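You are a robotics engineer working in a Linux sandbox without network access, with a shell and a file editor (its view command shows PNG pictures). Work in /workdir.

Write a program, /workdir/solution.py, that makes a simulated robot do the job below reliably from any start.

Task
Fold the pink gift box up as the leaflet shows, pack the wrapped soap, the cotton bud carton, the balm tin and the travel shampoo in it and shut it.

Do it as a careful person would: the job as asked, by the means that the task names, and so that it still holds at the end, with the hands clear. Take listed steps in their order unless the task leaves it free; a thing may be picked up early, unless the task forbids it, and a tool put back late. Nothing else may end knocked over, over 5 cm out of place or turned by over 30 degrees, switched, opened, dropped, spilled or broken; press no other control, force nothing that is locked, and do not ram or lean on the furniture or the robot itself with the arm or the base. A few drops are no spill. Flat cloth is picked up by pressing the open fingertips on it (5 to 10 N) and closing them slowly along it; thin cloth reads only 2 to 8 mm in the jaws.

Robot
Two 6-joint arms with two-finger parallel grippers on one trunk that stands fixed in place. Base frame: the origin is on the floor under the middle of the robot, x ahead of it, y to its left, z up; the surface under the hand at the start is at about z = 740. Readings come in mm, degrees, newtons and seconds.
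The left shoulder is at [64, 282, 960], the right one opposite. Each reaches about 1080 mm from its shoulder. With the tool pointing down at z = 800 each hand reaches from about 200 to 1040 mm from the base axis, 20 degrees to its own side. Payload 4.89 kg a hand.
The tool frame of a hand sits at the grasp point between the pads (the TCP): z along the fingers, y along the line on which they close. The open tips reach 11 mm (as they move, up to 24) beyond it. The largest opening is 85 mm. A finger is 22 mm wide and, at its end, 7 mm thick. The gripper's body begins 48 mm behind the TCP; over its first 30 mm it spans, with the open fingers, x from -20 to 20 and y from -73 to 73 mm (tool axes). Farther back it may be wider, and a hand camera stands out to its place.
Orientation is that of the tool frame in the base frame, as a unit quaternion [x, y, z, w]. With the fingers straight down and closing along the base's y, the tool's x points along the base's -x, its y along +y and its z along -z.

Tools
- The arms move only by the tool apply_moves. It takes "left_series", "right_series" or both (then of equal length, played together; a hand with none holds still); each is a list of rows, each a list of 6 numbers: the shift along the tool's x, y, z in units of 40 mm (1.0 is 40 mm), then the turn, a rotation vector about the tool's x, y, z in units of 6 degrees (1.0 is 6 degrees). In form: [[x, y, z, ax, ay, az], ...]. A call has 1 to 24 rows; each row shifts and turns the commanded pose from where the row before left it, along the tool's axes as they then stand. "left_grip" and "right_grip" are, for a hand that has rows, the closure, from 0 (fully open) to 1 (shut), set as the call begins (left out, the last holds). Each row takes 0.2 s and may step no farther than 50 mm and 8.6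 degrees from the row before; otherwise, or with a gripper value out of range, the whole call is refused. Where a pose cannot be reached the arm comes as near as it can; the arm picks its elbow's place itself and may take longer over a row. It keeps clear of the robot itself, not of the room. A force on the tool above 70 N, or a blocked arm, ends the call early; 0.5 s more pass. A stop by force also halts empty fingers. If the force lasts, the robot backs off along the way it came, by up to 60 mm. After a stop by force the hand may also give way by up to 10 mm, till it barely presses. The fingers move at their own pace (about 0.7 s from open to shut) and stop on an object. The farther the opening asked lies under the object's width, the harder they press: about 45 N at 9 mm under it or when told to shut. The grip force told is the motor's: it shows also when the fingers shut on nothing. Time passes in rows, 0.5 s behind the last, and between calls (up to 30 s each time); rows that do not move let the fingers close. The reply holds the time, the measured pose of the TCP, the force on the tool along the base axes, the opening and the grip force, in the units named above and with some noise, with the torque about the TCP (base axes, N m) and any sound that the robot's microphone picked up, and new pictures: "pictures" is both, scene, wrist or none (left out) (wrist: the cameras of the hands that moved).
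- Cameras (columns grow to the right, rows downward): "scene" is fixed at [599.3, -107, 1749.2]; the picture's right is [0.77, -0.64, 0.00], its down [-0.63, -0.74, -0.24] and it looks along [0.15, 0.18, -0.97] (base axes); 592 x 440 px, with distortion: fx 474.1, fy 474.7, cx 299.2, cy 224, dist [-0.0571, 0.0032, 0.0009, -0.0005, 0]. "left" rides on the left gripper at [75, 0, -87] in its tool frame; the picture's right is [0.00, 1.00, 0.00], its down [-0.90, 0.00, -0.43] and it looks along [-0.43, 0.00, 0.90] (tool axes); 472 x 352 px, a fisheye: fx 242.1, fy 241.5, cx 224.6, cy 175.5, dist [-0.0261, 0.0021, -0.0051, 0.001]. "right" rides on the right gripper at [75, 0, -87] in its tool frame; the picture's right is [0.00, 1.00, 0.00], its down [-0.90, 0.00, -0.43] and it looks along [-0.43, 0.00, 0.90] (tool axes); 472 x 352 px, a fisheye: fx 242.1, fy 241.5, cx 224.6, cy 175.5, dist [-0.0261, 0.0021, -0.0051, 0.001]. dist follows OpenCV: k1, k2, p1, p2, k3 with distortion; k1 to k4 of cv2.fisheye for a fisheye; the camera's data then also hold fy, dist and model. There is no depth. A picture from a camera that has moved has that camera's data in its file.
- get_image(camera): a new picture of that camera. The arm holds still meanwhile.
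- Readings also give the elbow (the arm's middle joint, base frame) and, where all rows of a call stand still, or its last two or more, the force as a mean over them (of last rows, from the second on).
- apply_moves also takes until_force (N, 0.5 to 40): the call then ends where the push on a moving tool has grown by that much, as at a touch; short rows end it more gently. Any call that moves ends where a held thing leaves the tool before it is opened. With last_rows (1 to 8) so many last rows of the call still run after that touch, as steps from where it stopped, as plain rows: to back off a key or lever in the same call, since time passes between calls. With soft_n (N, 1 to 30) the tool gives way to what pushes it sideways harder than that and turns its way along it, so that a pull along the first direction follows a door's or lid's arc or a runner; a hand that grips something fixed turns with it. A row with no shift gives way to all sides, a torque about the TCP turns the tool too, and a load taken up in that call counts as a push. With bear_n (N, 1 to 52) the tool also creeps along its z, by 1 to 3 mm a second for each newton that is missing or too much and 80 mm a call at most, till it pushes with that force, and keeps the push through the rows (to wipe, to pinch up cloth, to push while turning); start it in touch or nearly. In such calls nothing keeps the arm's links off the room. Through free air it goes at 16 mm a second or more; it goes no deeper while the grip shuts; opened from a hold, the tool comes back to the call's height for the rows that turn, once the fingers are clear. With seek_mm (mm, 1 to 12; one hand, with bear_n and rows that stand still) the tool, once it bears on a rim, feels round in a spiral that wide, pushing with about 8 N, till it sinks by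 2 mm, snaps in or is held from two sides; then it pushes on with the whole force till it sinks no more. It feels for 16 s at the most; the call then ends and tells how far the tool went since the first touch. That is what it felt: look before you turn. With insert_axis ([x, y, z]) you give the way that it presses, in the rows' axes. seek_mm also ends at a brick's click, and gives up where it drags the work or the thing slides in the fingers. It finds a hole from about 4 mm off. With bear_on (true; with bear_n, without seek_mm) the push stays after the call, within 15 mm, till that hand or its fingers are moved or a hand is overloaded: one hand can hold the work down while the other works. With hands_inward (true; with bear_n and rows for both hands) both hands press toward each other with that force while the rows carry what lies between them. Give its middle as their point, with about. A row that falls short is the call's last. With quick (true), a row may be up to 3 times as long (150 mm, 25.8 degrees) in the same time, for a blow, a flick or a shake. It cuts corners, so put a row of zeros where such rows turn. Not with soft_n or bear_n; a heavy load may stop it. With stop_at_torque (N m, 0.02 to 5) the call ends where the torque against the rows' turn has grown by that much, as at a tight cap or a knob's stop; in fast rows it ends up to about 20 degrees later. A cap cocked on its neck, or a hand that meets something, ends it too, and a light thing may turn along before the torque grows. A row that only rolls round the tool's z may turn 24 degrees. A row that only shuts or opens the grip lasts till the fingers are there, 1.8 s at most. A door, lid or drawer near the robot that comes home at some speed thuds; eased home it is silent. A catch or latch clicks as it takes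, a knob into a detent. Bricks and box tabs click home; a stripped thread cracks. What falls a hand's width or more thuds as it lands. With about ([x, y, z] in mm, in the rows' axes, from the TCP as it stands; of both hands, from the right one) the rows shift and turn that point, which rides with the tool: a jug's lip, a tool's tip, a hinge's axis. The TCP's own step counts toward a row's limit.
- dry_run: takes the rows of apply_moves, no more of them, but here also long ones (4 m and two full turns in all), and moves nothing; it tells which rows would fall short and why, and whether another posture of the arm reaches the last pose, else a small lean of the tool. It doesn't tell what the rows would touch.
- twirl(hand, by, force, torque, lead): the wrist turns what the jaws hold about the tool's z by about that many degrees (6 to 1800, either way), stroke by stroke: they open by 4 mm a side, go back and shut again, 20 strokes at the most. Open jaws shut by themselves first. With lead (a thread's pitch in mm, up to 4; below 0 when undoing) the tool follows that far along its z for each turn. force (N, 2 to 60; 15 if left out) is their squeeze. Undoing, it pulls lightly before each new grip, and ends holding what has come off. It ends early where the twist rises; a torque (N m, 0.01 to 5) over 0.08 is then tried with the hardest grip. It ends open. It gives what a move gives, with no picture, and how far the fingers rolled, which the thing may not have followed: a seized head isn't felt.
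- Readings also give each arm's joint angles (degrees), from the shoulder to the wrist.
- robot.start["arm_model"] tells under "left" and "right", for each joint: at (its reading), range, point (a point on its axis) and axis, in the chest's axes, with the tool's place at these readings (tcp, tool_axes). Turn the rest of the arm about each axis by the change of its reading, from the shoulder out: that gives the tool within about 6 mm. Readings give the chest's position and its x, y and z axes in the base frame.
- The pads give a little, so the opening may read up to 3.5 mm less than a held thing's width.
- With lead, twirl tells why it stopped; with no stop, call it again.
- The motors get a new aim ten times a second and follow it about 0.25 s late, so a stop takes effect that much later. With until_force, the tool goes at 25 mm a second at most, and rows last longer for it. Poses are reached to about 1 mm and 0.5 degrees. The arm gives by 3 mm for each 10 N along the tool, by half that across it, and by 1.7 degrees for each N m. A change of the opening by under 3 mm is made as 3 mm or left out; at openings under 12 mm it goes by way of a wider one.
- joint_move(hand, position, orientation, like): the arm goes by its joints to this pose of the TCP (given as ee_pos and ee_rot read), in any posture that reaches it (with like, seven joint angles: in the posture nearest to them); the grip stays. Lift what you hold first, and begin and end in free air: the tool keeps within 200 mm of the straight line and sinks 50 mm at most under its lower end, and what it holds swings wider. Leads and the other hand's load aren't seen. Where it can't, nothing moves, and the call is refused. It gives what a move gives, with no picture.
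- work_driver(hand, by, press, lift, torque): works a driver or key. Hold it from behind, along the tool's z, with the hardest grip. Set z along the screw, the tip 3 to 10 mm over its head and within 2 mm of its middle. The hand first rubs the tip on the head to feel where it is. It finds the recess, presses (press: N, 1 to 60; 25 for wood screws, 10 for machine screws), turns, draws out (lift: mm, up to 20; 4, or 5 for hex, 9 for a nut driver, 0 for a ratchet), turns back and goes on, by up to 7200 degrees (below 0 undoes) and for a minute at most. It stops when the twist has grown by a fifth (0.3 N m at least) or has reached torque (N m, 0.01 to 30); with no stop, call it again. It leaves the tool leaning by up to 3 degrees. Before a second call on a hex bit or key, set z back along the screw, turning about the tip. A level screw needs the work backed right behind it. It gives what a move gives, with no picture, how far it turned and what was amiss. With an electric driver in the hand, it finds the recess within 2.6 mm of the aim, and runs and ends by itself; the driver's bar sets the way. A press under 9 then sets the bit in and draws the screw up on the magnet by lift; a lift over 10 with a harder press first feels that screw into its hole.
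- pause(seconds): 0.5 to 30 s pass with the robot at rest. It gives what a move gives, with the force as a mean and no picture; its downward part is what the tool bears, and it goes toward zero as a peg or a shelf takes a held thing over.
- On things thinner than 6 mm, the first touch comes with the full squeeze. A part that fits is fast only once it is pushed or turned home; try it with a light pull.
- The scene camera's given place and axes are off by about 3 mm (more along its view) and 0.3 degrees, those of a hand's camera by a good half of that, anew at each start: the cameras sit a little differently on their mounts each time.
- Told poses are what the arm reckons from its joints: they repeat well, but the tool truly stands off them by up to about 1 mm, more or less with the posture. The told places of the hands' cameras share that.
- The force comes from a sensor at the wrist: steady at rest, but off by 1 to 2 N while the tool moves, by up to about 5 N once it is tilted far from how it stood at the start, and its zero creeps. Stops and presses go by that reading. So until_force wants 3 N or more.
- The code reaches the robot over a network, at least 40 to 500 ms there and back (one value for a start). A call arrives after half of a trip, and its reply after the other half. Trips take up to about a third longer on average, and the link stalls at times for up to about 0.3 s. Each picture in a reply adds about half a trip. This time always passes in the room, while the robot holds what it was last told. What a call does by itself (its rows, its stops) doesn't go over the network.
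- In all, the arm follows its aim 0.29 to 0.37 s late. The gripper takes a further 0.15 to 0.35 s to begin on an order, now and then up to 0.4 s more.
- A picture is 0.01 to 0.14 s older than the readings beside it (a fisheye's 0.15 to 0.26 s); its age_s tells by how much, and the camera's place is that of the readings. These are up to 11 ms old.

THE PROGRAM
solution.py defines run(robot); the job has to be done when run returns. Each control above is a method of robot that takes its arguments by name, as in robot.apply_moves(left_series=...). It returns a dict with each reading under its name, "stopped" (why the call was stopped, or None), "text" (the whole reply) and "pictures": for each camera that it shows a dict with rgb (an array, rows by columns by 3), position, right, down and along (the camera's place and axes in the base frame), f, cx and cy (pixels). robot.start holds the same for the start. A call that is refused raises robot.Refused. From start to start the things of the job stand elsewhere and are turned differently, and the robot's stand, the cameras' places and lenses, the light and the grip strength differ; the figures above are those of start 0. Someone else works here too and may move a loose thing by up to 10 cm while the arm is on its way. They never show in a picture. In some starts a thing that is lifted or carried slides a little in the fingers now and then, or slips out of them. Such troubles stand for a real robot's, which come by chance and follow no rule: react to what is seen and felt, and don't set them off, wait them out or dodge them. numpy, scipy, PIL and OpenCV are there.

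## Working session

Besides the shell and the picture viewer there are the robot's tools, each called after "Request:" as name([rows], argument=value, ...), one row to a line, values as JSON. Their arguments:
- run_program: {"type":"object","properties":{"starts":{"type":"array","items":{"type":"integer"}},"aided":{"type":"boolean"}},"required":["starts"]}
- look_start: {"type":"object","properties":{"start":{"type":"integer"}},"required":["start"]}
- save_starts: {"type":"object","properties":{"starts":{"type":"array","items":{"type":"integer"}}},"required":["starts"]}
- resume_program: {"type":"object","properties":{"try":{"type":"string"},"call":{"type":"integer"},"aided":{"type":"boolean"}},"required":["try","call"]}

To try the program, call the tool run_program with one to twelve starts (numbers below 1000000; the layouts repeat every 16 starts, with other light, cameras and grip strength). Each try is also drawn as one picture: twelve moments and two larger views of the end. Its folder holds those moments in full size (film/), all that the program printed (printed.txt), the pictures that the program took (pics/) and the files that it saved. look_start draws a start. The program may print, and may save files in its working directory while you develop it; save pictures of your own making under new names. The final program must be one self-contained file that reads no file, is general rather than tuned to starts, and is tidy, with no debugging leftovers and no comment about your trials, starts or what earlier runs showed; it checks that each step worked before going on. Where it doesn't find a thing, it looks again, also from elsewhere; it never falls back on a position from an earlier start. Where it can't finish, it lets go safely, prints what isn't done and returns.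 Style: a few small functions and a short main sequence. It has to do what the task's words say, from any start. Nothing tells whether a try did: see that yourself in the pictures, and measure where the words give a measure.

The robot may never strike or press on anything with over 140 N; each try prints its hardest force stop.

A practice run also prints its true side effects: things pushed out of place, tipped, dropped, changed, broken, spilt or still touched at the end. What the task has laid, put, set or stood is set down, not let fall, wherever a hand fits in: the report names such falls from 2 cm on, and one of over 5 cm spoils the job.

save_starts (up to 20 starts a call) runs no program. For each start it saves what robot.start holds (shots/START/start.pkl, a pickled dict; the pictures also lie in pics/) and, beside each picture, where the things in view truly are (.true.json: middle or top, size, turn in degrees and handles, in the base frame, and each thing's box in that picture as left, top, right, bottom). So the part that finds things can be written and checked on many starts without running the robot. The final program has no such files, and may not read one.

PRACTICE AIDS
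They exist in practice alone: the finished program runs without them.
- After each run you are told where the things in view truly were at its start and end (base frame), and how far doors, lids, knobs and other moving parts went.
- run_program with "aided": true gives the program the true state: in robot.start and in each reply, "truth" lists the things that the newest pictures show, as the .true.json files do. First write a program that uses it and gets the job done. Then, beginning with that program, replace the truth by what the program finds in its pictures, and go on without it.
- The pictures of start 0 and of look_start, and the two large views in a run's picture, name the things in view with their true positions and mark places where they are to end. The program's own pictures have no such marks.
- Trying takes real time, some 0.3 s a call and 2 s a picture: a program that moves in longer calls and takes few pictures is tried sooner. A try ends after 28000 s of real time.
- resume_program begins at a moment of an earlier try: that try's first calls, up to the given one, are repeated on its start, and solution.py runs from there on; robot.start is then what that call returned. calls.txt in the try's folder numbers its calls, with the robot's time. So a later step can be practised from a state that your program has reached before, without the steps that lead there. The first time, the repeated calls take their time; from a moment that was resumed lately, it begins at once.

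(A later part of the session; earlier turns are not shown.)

View /workdir/v/a.png

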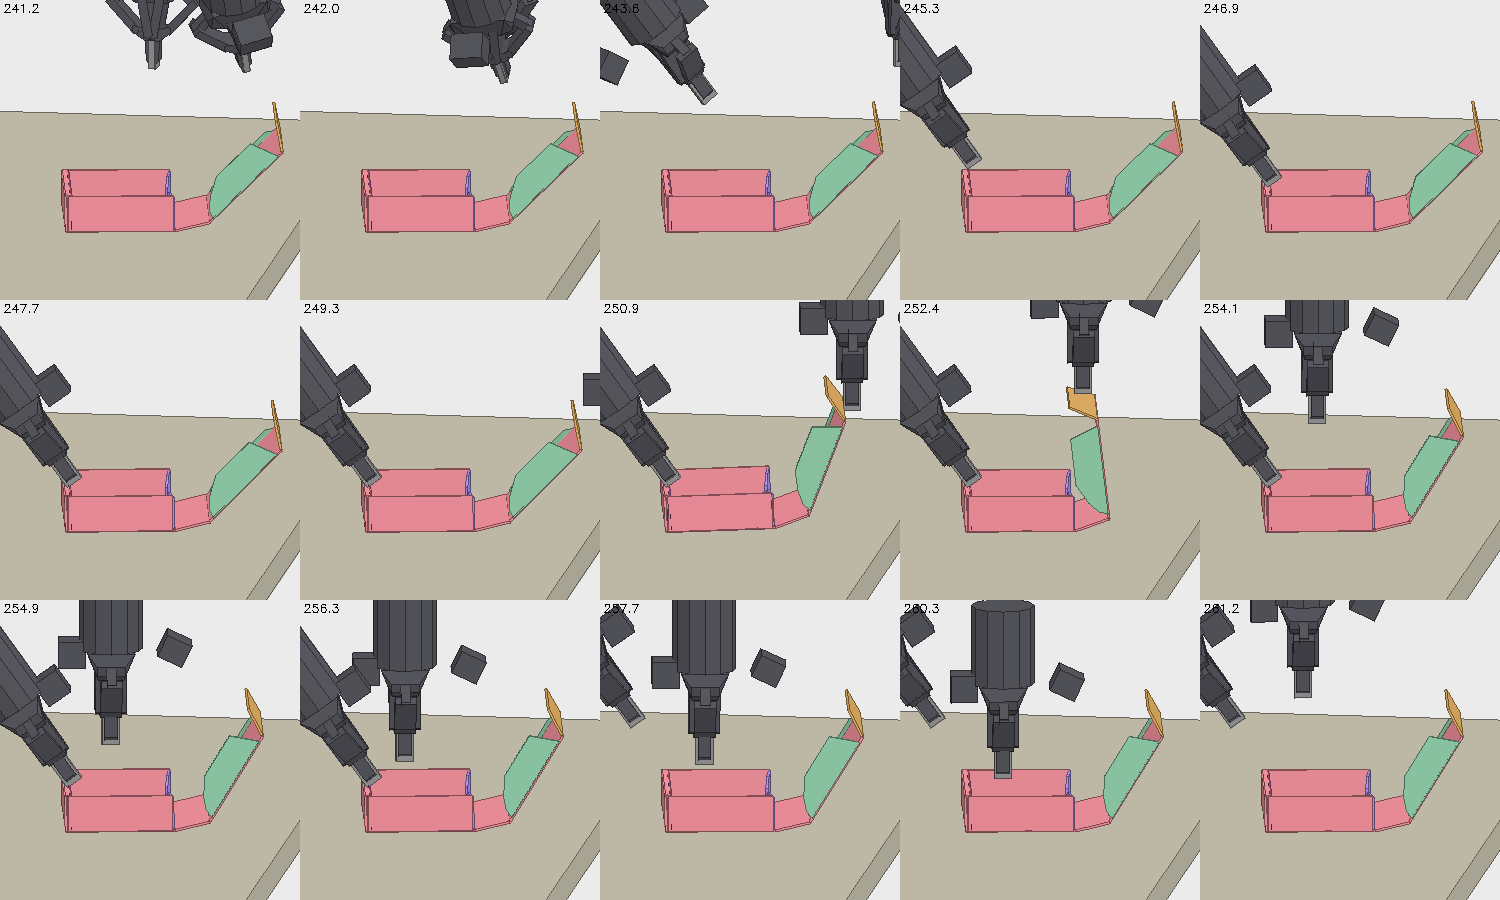

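```bash
cd /workdir && cat lib.py && cat fold.py
```

```text
import numpy as np, cv2, json, pickle
from scipy.spatial.transform import Rotation as Rot, Slerp
np.set_printoptions(precision=1, suppress=True, linewidth=200)
HANDS = ('left', 'right')
A = lambda *v: np.array(v, float)
def unit(v):
    v = np.asarray(v, float); return v / np.linalg.norm(v)
def rot(axis, deg):
    return Rot.from_rotvec(unit(axis) * np.radians(deg)).as_matrix()
def tool(z, y):
    z = unit(z); y = unit(np.asarray(y, float) - z * (z @ y)); return np.column_stack([np.cross(y, z), y, z])
DOWN = tool([0, 0, -1], [0, 1, 0])

class Rig:
    def __init__(s, robot):
        s.robot = robot; s.last = robot.start; s.n = 0
        s.cmd = {h: s.pose(h) for h in HANDS}
    def pose(s, h):
        return np.array(s.last[h + '_ee_pos']), Rot.from_quat(s.last[h + '_ee_rot']).as_matrix()
    def force(s, h):
        return np.array(s.last[h + '_contact_force'])
    def call(s, name, **kw):
        r = getattr(s.robot, name)(**kw); s.n += 1
        if 'left_ee_pos' in r: s.last = r
        return r
    def rows(s, h, poses):
        p, R = s.cmd[h]; out = []
        for q, Q in poses:
            out.append([*(R.T @ (q - p) / 40), *(Rot.from_matrix(R.T @ Q).as_rotvec(degrees=True) / 6)]); p, R = q, Q
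        return [[float(x) for x in r] for r in out]
    def go(s, left=None, right=None, mm=40, deg=7, grip={}, **kw):
        ways = {h: ([w] if isinstance(w, tuple) else w) for h, w in zip(HANDS, (left, right)) if w is not None}
        at = {h: s.cmd[h] for h in ways}; poses = {h: [] for h in ways}
        for i in range(max(map(len, ways.values()))):
            to = {h: w[min(i, len(w) - 1)] for h, w in ways.items()}
            rv = {h: Rot.from_matrix(at[h][1].T @ to[h][1]).as_rotvec() for h in ways}
            n = max(1, *[int(np.ceil(max(np.linalg.norm(to[h][0] - at[h][0]) / mm, np.degrees(np.linalg.norm(rv[h])) / deg) - 1e-6)) for h in ways])
            for h in ways:
                poses[h] += [(at[h][0] + (to[h][0] - at[h][0]) * k / n, at[h][1] @ Rot.from_rotvec(rv[h] * k / n).as_matrix()) for k in range(1, n + 1)]
            at = to
        N = len(next(iter(poses.values()))); pics = kw.pop('pictures', None)
        for i in range(0, N, 24):
            args = {h + '_series': s.rows(h, poses[h][i:i + 24]) for h in ways}
            args.update({h + '_grip': float(g) for h, g in grip.items()})
            if pics and i + 24 >= N: args['pictures'] = pics
            r = s.call('apply_moves', **args, **kw)
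            for h in ways: s.cmd[h] = poses[h][min(i + 24, N) - 1]
            if r['stopped']:
                for h in ways: s.cmd[h] = s.pose(h)
                break
        return r
    def show(s, tag=''):
        r = s.last
        print(f"[{s.n}] {tag} t={r['time_s']}", 'STOP:' + str(r['stopped']) if r['stopped'] else '', *[f"| {h[0]} {np.array(r[h+'_ee_pos'])} err{s.pose(h)[0]-s.cmd[h][0]} F{s.force(h)} w{r[h+'_gripper_width']}" for h in HANDS])
    def pic(s, cam, name=None):
        r = s.call('get_image', camera=cam)
        p = r['pictures'][cam]
        if name: pickle.dump(p, open(name + '.pkl', 'wb'))
        return r

LOG = open('log.txt', 'w')
def log(*a):
    print(*a, file=LOG, flush=True)
def _show(s, tag='', *hands):
    r = s.last
    extra = [l[:160] for l in r['text'].split('\n') if not l.startswith(('time_s', 'left_', 'right_', 'chest', 'left joints', 'right joints', 'taken', 'head pan'))]
    extra = ['TOUCH' if 'changed by as much as was asked' in l or 'the force on the tool changed' in l else l for l in extra]
    log(f"[{s.n}] {tag}", *[f"| {h[0]} e{s.pose(h)[0]-s.cmd[h][0]} F{s.force(h)}" + (f" w{r[h+'_gripper_width']}" if r[h+'_gripper_width'] > .5 else '') for h in hands or HANDS], *extra)
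Rig.show = _show
SHORT = {'right lid wing':'Rw','left lid wing':'Lw','right back ear':'Rbe','left back ear':'Lbe','right front ear':'Rfe','left front ear':'Lfe','right side':'R','left side':'L','lid':'lid','back wall':'back','lid flap':'flap','front wall':'front','wall top':'top','inner wall':'inner'}
def truth(g, tag='', cams=('scene',)):
    T = {}
    for c in cams:
        for t in g.call('get_image', camera=c).get('truth', []): T[t['name']] = t
    b = T.get('pink gift box')
    log(f'   T[{g.n}] {tag}', b and (b['centre'], b['yaw'], b['tilt']), ' '.join(f"{s}={T['pink gift box '+n]['now']:.1f}" for n, s in SHORT.items() if abs(T.get('pink gift box ' + n, {}).get('now', 0)) > .25))
    return T
TIP = 23.8
class Box:
    def __init__(s, x, y, yaw):
        s.o = A(x, y, 740); s.R = rot([0, 0, 1], yaw)
    def tip(s, p, R, reach=TIP):
        return s.o + s.R @ (np.asarray(p, float) - R[:, 2] * reach), s.R @ R
def hand(cam, lean=0, toward=None):
    """camera side at azimuth cam; hand leans by lean toward azimuth toward"""
    toward = cam if toward is None else toward
    R = rot([0, 0, 1], cam + 180) @ DOWN
    t = np.radians(toward)
    return rot([-np.sin(t), np.cos(t), 0], lean) @ R
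def cs(d): return np.cos(np.radians(d)), np.sin(np.radians(d))

def hold(g, h, pose, n=15):
    p, R = pose
    g.go(**{h: (p + A(0, 0, 12), R)})
    g.go(**{h: (p - A(0, 0, 6), R)}, mm=3, until_force=4)
    g.go(**{h: [g.cmd[h]] * 4}, bear_n=n, bear_on=True); g.cmd[h] = g.pose(h); g.show('hold')
def lift(g, h, dz=15):
    p, R = g.cmd[h]
    g.go(**{h: (p + A(0, 0, dz), R)}); g.show('lift'); g.cmd[h] = g.pose(h)
CARD = 1.45
OTHER = {'left': 'right', 'right': 'left'}
HAND_AT = {1: 'left', -1: 'right'}
UP = A(0, 0, 1)
CLEAR = 125

class Crease:
    """A fold line of the flat card: a point on it, the way to the panel's free edge, and the distance to that edge."""
    def __init__(s, x, y, out, length):
        s.at, s.out, s.length = A(x, y, 0), A(*cs(out), 0), length
    def point(s, u, z):
        return s.at + s.out * u + UP * z

def over(pose, z):
    return A(*pose[0][:2], 740 + TIP + z), pose[1]

def press(g, B, h, xy, R, n=32, z=6):
    g.go(**{h: B.tip([*xy, z + 6], R)}, mm=20)
    g.go(**{h: B.tip([*xy, z - 10], R)}, mm=3, until_force=4)
    p, Q = g.cmd[h]
    g.go(**{h: [(p - UP * n / 3.5, Q)] * 4}, mm=5, bear_n=n, bear_on=True, insert_axis=list(Q.T @ -UP)); g.show('press', h)

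def rise(g, *hands, z=CLEAR):
    g.go(**{h: over(g.cmd[h], z) for h in hands})
    for h in hands:
        if np.linalg.norm(g.pose(h)[0] - g.cmd[h][0]) > 1.8: g.cmd[h] = g.pose(h)

def T(g, h):
    if DEV: truth(g, '', (h,))
DEV = False

def find_edge(g, B, h, c, R):
    """Feel for the table and for a flat panel's free edge. Returns the placer of the finger's face."""
    L = c.length
    g.go(**{h: B.tip(c.point(L + 18, 8), R)})
    g.go(**{h: B.tip(c.point(L + 18, -5), R)}, mm=3, until_force=4)
    floor = g.cmd[h][0][2] - B.tip([0, 0, 0], R)[0][2]
    g.go(**{h: B.tip(c.point(L + 18, floor + 1.2), R)})
    g.go(**{h: B.tip(c.point(L, floor + 1.2), R)}, mm=1.5, until_force=3.5)
    edge = (B.R.T @ (g.cmd[h][0] - B.tip(c.point(L, 0), R)[0])) @ c.out
    log(f'floor {floor:.1f} edge {edge - 11:.1f}')
    return lambda u, z: B.tip(c.point(u + edge, z + floor), R)

def circle(face, r, top, step=4):
    return [face(*(r * A(*cs(a)))) for a in np.linspace(0, top, int(top / step) + 1)]

def prise(g, h, face, L, top, push):
    """Bend a flat panel up by friction at its free edge and let it back, so that the edge stays off the table."""
    r = L - push
    g.go(**{h: [face(L + 3, 0), face(L + 2, -1), face(r, -1), face(r, -1)] + circle(face, r, top)[1:]}, mm=3 + L / 50); g.show('bite', h); T(g, h)
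    g.go(**{h: circle(face, L - push / 2, top)[:1:-1] + [face(L + 4, L / 8), face(L + 4, 0)]}, mm=8); T(g, h)

def on_face(r, a):
    c, s = cs(a)
    return r * c + CARD * s, CARD + r * s - CARD * c

def fold_panel(g, B, h, c, R, top, dwell):
    L = c.length; r = .76 * L
    face = find_edge(g, B, h, c, R); prise(g, h, face, L, 21, 5.5)
    g.go(**{h: [face((L - 3.5) * cs(a)[0], max(0, L * cs(a)[1] - .13 * L)) for a in np.linspace(7, 62, 10)]}, mm=5); g.show('raised', h); T(g, h)
    g.go(**{h: [face(*on_face(r, a)) for a in np.linspace(90, top, 6)]}, mm=6); g.show('folded', h); T(g, h)
    if dwell: g.call('pause', seconds=dwell)
    g.go(**{h: [face(*on_face(r, a)) for a in np.linspace(top, 90, 4)] + [face(.6 * L, r)]}, mm=10)

def hold_base(g, B, s):
    """The hand at side s comes over the box and the other one presses its base down."""
    h = HAND_AT[s]; az = 90 - 90 * s; W, H = hand(az), hand(az + 180, 20)
    g.go(**{h: B.tip([145 * s, 0, CLEAR], W), OTHER[h]: B.tip([-42 * s, 0, CLEAR], H)}, grip={'left': 1, 'right': 1})
    press(g, B, OTHER[h], (-42 * s, 0), H)

def fold_side(g, B, s):
    h = HAND_AT[s]; az = 90 - 90 * s
    fold_panel(g, B, h, Crease(81.5 * s, 0, az, 45), hand(az), 162, 8)
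    rise(g, h)

def fold_ears(g, B, s):
    h = HAND_AT[s]
    for e, top, dwell in ((1, 165, 8), (-1, 150, 4)):
        W = hand(90 - 90 * s - 40 * s * e)
        def at(a, off=0, r=38):
            c, n = cs(a); normal = A(s * c, e * n, 0)
            reach = 11 * abs(normal @ W[:, 0]) + 8 * abs(normal @ W[:, 1])
            return B.tip(A(s * 81.5, e * 66, 16) + r * A(-s * n, e * c, 0) + normal * (CARD + off + reach), W)
        g.go(**{h: [over(at(-45, 20), 75), at(-45, 20)]})
        g.go(**{h: [at(a, max(0, 4 - a / 4)) for a in np.linspace(-45, top, 14)]}, mm=14); g.show('ear', h); T(g, h)
        g.call('pause', seconds=dwell)
        g.go(**{h: [at(a) for a in np.linspace(top, 70, 5)] + [at(55, 12), over(at(55, 12), 75)]}, mm=25); T(g, h)
    W = hand(90 - 90 * s); side = lambda u, z: B.tip([s * (92.5 + u), 0, z], W)
    g.go(**{h: [side(30, 75), side(30, 28), side(0, 28), side(0, 28), side(20, 28)]}, mm=25)
    rise(g, h)

def reach(w):
    return np.interp(w, [0, 17, 43, 64, 85], [23.8, 24.3, 22.1, 18.2, 10.9])

def chain(front, top, r=49.6):
    return 45 * A(*cs(front)) + r * A(*cs(front + top))

def fold_front(g, B):
    h = 'left'; W, H = hand(90), hand(150, 25, 125)
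    c = Crease(15, -69.2, -90, 94.6)
    g.go(left=B.tip(c.point(113, CLEAR), W), right=B.tip([-8, 35, CLEAR], H))
    press(g, B, 'right', (-8, 35), H)
    face = find_edge(g, B, h, c, W); prise(g, h, face, c.length, 30, 5.3)
    g.go(left=circle(face, 90, 55), mm=6); g.show('raised', h); T(g, h)
    g.go(left=[face(30, 76), face(-4, 76)], mm=7); g.show('upright', h); T(g, h)
    g.call('pause', seconds=5)
    g.go(left=[face(30, 72), face(80, 60)], mm=15); T(g, h)

def roll_front(g, B):
    h = 'left'; J = hand(0); c = Crease(15, -69.2, -90, 94.6)
    def outer(u, z, w=50): return B.tip(c.point(u - w / 2, z), J, reach=reach(w))
    def inner(u, z, w=34): return outer(u + w, z, w)
    g.go(left=[over(g.cmd[h], 100), inner(88, 100), inner(88, 58)], grip={h: 1 - 34 / 85})
    g.go(left=[inner(u + 8, z) for u, z in ((56, 58), (25, 72), (0, 80), (-14, 78), (-25, 69), (-31, 58), (-32, 49))], mm=6); g.show('rolled', h); T(g, h)
    g.go(left=[inner(-25, 40), inner(-25, 30), inner(-24, 14)], mm=5, until_force=25); g.show('down', h); T(g, h)
    g.go(left=[outer(CARD, 14, 24)] * 2, grip={h: 1 - 22 / 85}); g.show(22, h)
    g.go(left=[outer(CARD, z, w) for z, w in ((14, 22), (15, 20), (16, 18), (17, 15), (18, 12), (20, 10), (20, 10))], grip={h: 1 - 6 / 85}); g.show('pinch', h); T(g, h)
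    g.go(left=[outer(CARD, 14, 10)] * 2); g.show('pinch', h); T(g, h)
    g.go(left=[outer(CARD, 14, 10)] * 2, grip={h: 1 - 24 / 85})
    rise(g, h)

def find_free_edge(g, B, h, c, R, depth=10):
    """Feel for a panel's edge that overhangs the table. Returns the placer of the finger's face."""
    L = c.length
    g.go(**{h: [B.tip(c.point(L + 20, 10), R), B.tip(c.point(L + 20, -depth), R)]})
    g.go(**{h: B.tip(c.point(L, -depth), R)}, mm=1.5, until_force=3.5)
    edge = (B.R.T @ (g.cmd[h][0] - B.tip(c.point(L, 0), R)[0])) @ c.out; log(f'edge {edge - 11:.1f}')
    return lambda u, z: B.tip(c.point(u + edge, z), R)

def raise_back(g, B):
    h = 'right'; W, H = hand(90), hand(-45, 25); c = Crease(-40, 69.1, 90, 210)
    g.go(left=B.tip([30, 0, CLEAR], H), right=B.tip(c.point(230, CLEAR), W), grip={'left': 1, 'right': 1})
    press(g, B, 'left', (30, 0), H)
    face = find_free_edge(g, B, h, c, W, 28)
    at = lambda a, r=208.5: face(r * cs(a)[0], r * cs(a)[1] - np.interp(a, (0, 35, 90), (28, 12, 22)))
    g.go(right=[at(a) for a in np.linspace(0, 40, 14)], mm=12); g.show('raised', h); T(g, h)
    g.go(right=[at(a) for a in np.linspace(45, 93, 11)], mm=20); g.show('upright', h); T(g, h)
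    g.go(right=[at(a, 212) for a in np.linspace(85, 30, 8)] + [at(30, 230), face(200, 175)], mm=30); T(g, h)

def hold_lid(g, B, s):
    """The hand across from side s presses the lid flat."""
    h = HAND_AT[-s]; H = hand(90 + 60 * s, 30, 90 + 90 * s)
    g.go(**{h: B.tip([-20 * s, 162, 175 if s > 0 else 70], H)})
    press(g, B, h, (-20 * s, 162), H, 38, 9)

def fold_flap(g, B):
    h = 'left'; W = hand(90); c = Crease(0, 242.1, 90, 37); L = c.length
    g.go(left=[B.tip([130, 300, 170], W), B.tip(c.point(L + 20, 60), W)])
    face = find_free_edge(g, B, h, c, W, 6)
    g.go(left=[face((L - 4.5) * cs(a)[0], L * cs(a)[1] - 6) for a in np.linspace(0, 62, 11)], mm=5); g.show('raised', h); T(g, h)
    g.go(left=[face(*on_face(28, a)) for a in (90, 104)], mm=6); g.show('folded', h); T(g, h)
    g.go(left=[face(L + 5, 28), face(L + 5, 70)], mm=15); T(g, h)
    g.go(left=B.tip([135, 300, 70], hand(0)))

def fold_wing(g, B, s):
    h = HAND_AT[s]; az = 90 - 90 * s; c = Crease(77 * s, 167, az, 36.3)
    g.go(**{h: B.tip(c.point(c.length + 18, 70), hand(az))})
    fold_panel(g, B, h, c, hand(az), 160, 8); T(g, h)
    rise(g, h, z=70)

def fold_lid(g, B):
    raise_back(g, B); hold_lid(g, B, 1); rise(g, 'left', z=170); T(g, 'left')
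    fold_flap(g, B); fold_wing(g, B, 1)
    hold_lid(g, B, -1); rise(g, 'right', z=70); fold_wing(g, B, -1)
    H = hand(180)
    g.go(right=[B.tip([-130, 160, 150], H), B.tip([-15, 10, 150], H)]); press(g, B, 'right', (-15, 10), H, 15)
    rise(g, 'left', z=190); rise(g, 'right', z=190)

def shut(g, B):
    H, W = hand(-90, 35), hand(90); lean = 35
    on = (25, -66 + 11 * cs(lean)[0]); top = 48 + 11 * cs(lean)[1]
    g.go(left=B.tip([*on, 150], H), right=B.tip([-35, 280, 190], W), grip={'left': 1, 'right': 1})
    press(g, B, 'left', on, H, 25, top); T(g, 'left')
    back = Crease(-35, 69.1 + 11, 90, 173); face = lambda u, z: B.tip(back.point(u, z), W)
    g.go(right=[face(195, 190), face(195, 40)])
    g.go(right=[face(170 * cs(a)[0], 170 * cs(a)[1] - 12) for a in np.linspace(20, 90, 12)], mm=20); g.show('upright'); T(g, 'right')
    def lid(e, r=108):
        u, z = on_face(r, 180 - e); return face(u, z + 45)
    g.go(right=[lid(e) for e in np.linspace(90, 40, 8)], mm=14); g.show(40); T(g, 'right')
    for e in (25, 19, 12):
        g.go(right=lid(e, 100), mm=8); g.show(e); T(g, 'right')
    p, R = g.cmd['left']; g.go(left=[(p + A(0, 0, 12), R), (p - R[:, 2] * 80 + A(0, 0, 12), R)]); T(g, 'right')
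    g.go(right=lid(-1.5, 100), mm=5); g.show('home'); T(g, 'right')
    g.call('pause', seconds=8)
    rise(g, 'right', z=150); T(g, 'right')
```

```bash
cd /workdir && ls runs/015_start1 runs/015_start1/pics | head -40; cat runs/015_start1/log.txt | tail -8; cat vis.py; cat shots/1/pics/000_scene.true.json | head -c 3000
```

```text
runs/015_start1:
calls.txt
film
film.png
log.txt
pics
printed.txt
solution.py

runs/015_start1/pics:
128_left.json
128_left.png
131_left.json
131_left.png
133_left.json
133_left.png
134_right.json
134_right.png
136_left.json
136_left.png
138_left.json
138_left.png
140_left.json
140_left.png
141_right.json
141_right.png
143_left.json
143_left.png
147_scene.json
147_scene.png
148_left.json
148_left.png
149_right.json
149_right.png
   T[9]  ([663.0, 4.0, 742.0], 92.0, 0) Rbe=94.6 Lbe=95.7 Rfe=89.7 Lfe=89.7 R=90.0 L=90.0 front=90.1 top=69.3 inner=109.0
[10] 20 | l e[ 2.6  0.5 -3.9] F[ 3.6  1.  -6.2] w9.2 | r e[0.3 0.  0.4] F[-2.9 -1.1 32.4]
   T[11]  ([663.0, 4.0, 743.0], 92.0, 1) Rbe=94.6 Lbe=95.7 Rfe=89.6 Lfe=89.6 R=90.0 L=90.0 back=0.9 front=89.9 top=71.2 inner=108.9
[12] 24 | l e[ 2.1  0.3 -5. ] F[ 2.5  1.6 -9. ] w9.7 | r e[0.2 0.1 0.8] F[-3.4 -1.3 33.5]
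   T[13]  ([663.0, 4.0, 744.0], 92.0, 2) Rbe=94.6 Lbe=95.7 Rfe=89.6 Lfe=89.6 R=90.0 L=90.0 back=2.1 front=89.9 top=71.1 inner=109.0
[15] 14 | l e[ 1.1  0.4 -0.1] F[-0.8  1.   3.3] w9.2 | r e[ 0.5 -0.2 -0.3] F[-1.9 -1.5 30.6]
   T[16]  ([663.0, 4.0, 741.0], 92.0, 0) Rbe=94.6 Lbe=95.7 Rfe=89.7 Lfe=89.7 R=90.0 L=90.0 front=90.1 top=73.4 inner=106.9
   T[22] box ([663.0, 4.0, 742.0], 92.0, 0) Rbe=94.6 Lbe=95.7 Rfe=89.6 R=90.0 L=90.0 front=89.6 top=76.2 inner=102.7
import numpy as np, cv2, json, pickle
def load(png):
    p=json.load(open(png[:-4]+'.json')); p={k:(np.array(v) if isinstance(v,list) else v) for k,v in p.items()}
    p['rgb']=cv2.imread(png)[:,:,::-1].copy(); return p
def project(p,P):
    P=np.asarray(P,float); d=P-p['position']; x,y,z=d@p['right'],d@p['down'],d@p['along']; k=p.get('dist',np.zeros(5))
    if p.get('model')=='fisheye':
        r=np.hypot(x,y)+1e-9; t=np.arctan2(r,z); s=t*(1+k[0]*t**2+k[1]*t**4+k[2]*t**6+k[3]*t**8)/r; u,v=x*s,y*s
    else:
        x,y=x/z,y/z; r2=x*x+y*y; s=1+k[0]*r2+k[1]*r2**2+k[4]*r2**3
        u=x*s+2*k[2]*x*y+k[3]*(r2+2*x*x); v=y*s+k[2]*(r2+2*y*y)+2*k[3]*x*y
    return np.stack([p['cx']+p['f']*u,p['cy']+p.get('fy',p['f'])*v],-1)
def rectify(p,o,ex,ey,xr,yr,res):
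    xs=np.arange(xr[0],xr[1],res); ys=np.arange(yr[0],yr[1],res); X,Y=np.meshgrid(xs,ys)
    uv=project(p,np.asarray(o,float)+X[...,None]*ex+Y[...,None]*ey).astype(np.float32)
    return cv2.remap(p['rgb'],uv[...,0],uv[...,1],cv2.INTER_CUBIC)
def save(n,im): cv2.imwrite('/workdir/v/'+n+'.png',np.ascontiguousarray(im[:,:,::-1]))
{"time_s": 0.0, "things": [{"name": "pink gift box", "centre": [762.0, 54.0, 741.0], "size": [163.0, 138.0, 3.0], "yaw": 109.0, "tilt": 0, "foot_top_z": [740.0, 743.0], "box": [270, 190, 375, 283]}, {"name": "wrapped soap", "centre": [646.0, 351.0, 749.0], "size": [62.0, 40.0, 19.0], "yaw": -95.0, "tilt": 0, "foot_top_z": [740.0, 759.0], "box": [152, 294, 188, 317]}, {"name": "pink gift box inside", "top": [760.0, 53.0, 743.0], "size": [136.0, 101.0], "yaw": 109.0}, {"name": "cotton bud carton", "centre": [816.0, 398.0, 749.0], "size": [76.0, 38.0, 18.0], "yaw": -90.0, "tilt": 0, "foot_top_z": [740.0, 758.0], "box": [126, 211, 166, 236]}, {"name": "balm tin", "centre": [781.0, -297.0, 749.0], "size": [41.0, 41.0, 18.0], "yaw": 160.0, "tilt": 0, "foot_top_z": [740.0, 758.0], "box": [483, 197, 506, 219]}, {"name": "travel shampoo", "centre": [872.0, -137.0, 749.0], "size": [34.0, 70.0, 19.0], "yaw": -43.0, "tilt": 1, "foot_top_z": [739.0, 759.0], "box": [389, 160, 427, 191]}, {"name": "pink gift box left lid wing", "centre": [620.0, -93.0, 741.0], "handles": [[614.0, -108.0, 741.0]], "moves": "turns", "axis": [-0.95, -0.32, 0.0], "pivot": [617.0, -76.0, 741.0], "now": 0.0, "shut_open": [90.0, 0.0], "box": [385, 272, 428, 327]}, {"name": "pink gift box lid flap", "centre": [515.0, -29.0, 741.0], "handles": [[505.0, -33.0, 741.0]], "moves": "turns", "axis": [-0.32, 0.95, 0.0], "pivot": [532.0, -24.0, 741.0], "now": 0.0, "shut_open": [90.0, 0.0], "box":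 [343, 333, 418, 382]}, {"name": "pink gift box lid", "centre": [593.0, -3.0, 741.0], "moves": "turns", "axis": [-0.32, 0.95, 0.0], "pivot": [654.0, 17.0, 741.0], "now": 0.0, "shut_open": [90.0, 0.0], "box": [311, 270, 416, 367]}, {"name": "pink gift box left back ear", "centre": [709.0, -74.0, 741.0], "handles": [[688.0, -71.0, 741.0]], "moves": "turns", "axis": [-0.32, 0.95, 0.0], "pivot": [733.0, -66.0, 741.0], "now": 0.0, "shut_open": [90.0, 0.0], "box": [376, 239, 402, 270]}, {"name": "pink gift box right side", "centre": [728.0, 153.0, 741.0], "moves": "turns", "axis": [0.95, 0.32, 0.0], "pivot": [736.0, 131.0, 741.0], "now": 0.0, "shut_open": [90.0, 0.0], "box": [250, 221, 298, 290]}, {"name": "pink gift box right back ear", "centre": [642.0, 123.0, 741.0], "handles": [[625.0, 113.0, 741.0]], "moves": "turns", "axis": [-0.32, 0.95, 0.0], "pivot": [666.0, 132.0, 741.0], "now": 0.0, "shut_open": [90.0, 0.0], "box": [277, 281, 308, 313]}, {"name": "pink gift box back wall", "centre": [675.0, 25.0, 741.0], "moves": "turns", "axis": [-0.32, 0.95, 0.0], "pivot": [696.0, 32.0, 741.0], "now": -0.0, "shut_open": [90.0, 0.0], "box": [299, 248, 386, 304]}, {"name": "pink gift box right front ear", "centre": [818.0, 183.0, 741.0], "handles": [[840.0, 186.0, 741.0]], "moves": "turns", "axis": [0.32, -0.95, 0.0], "pivot": [790.0, 174.0, 741.0], "now": -0.0, "shut_open": [90.0, 0.0], "box": [243, 198, 269, 230]}, {"name": "pink gift box right lid wing", "centre": [560.0, 85.0, 741.0], "handles": [[547.0, 93.0, 
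```

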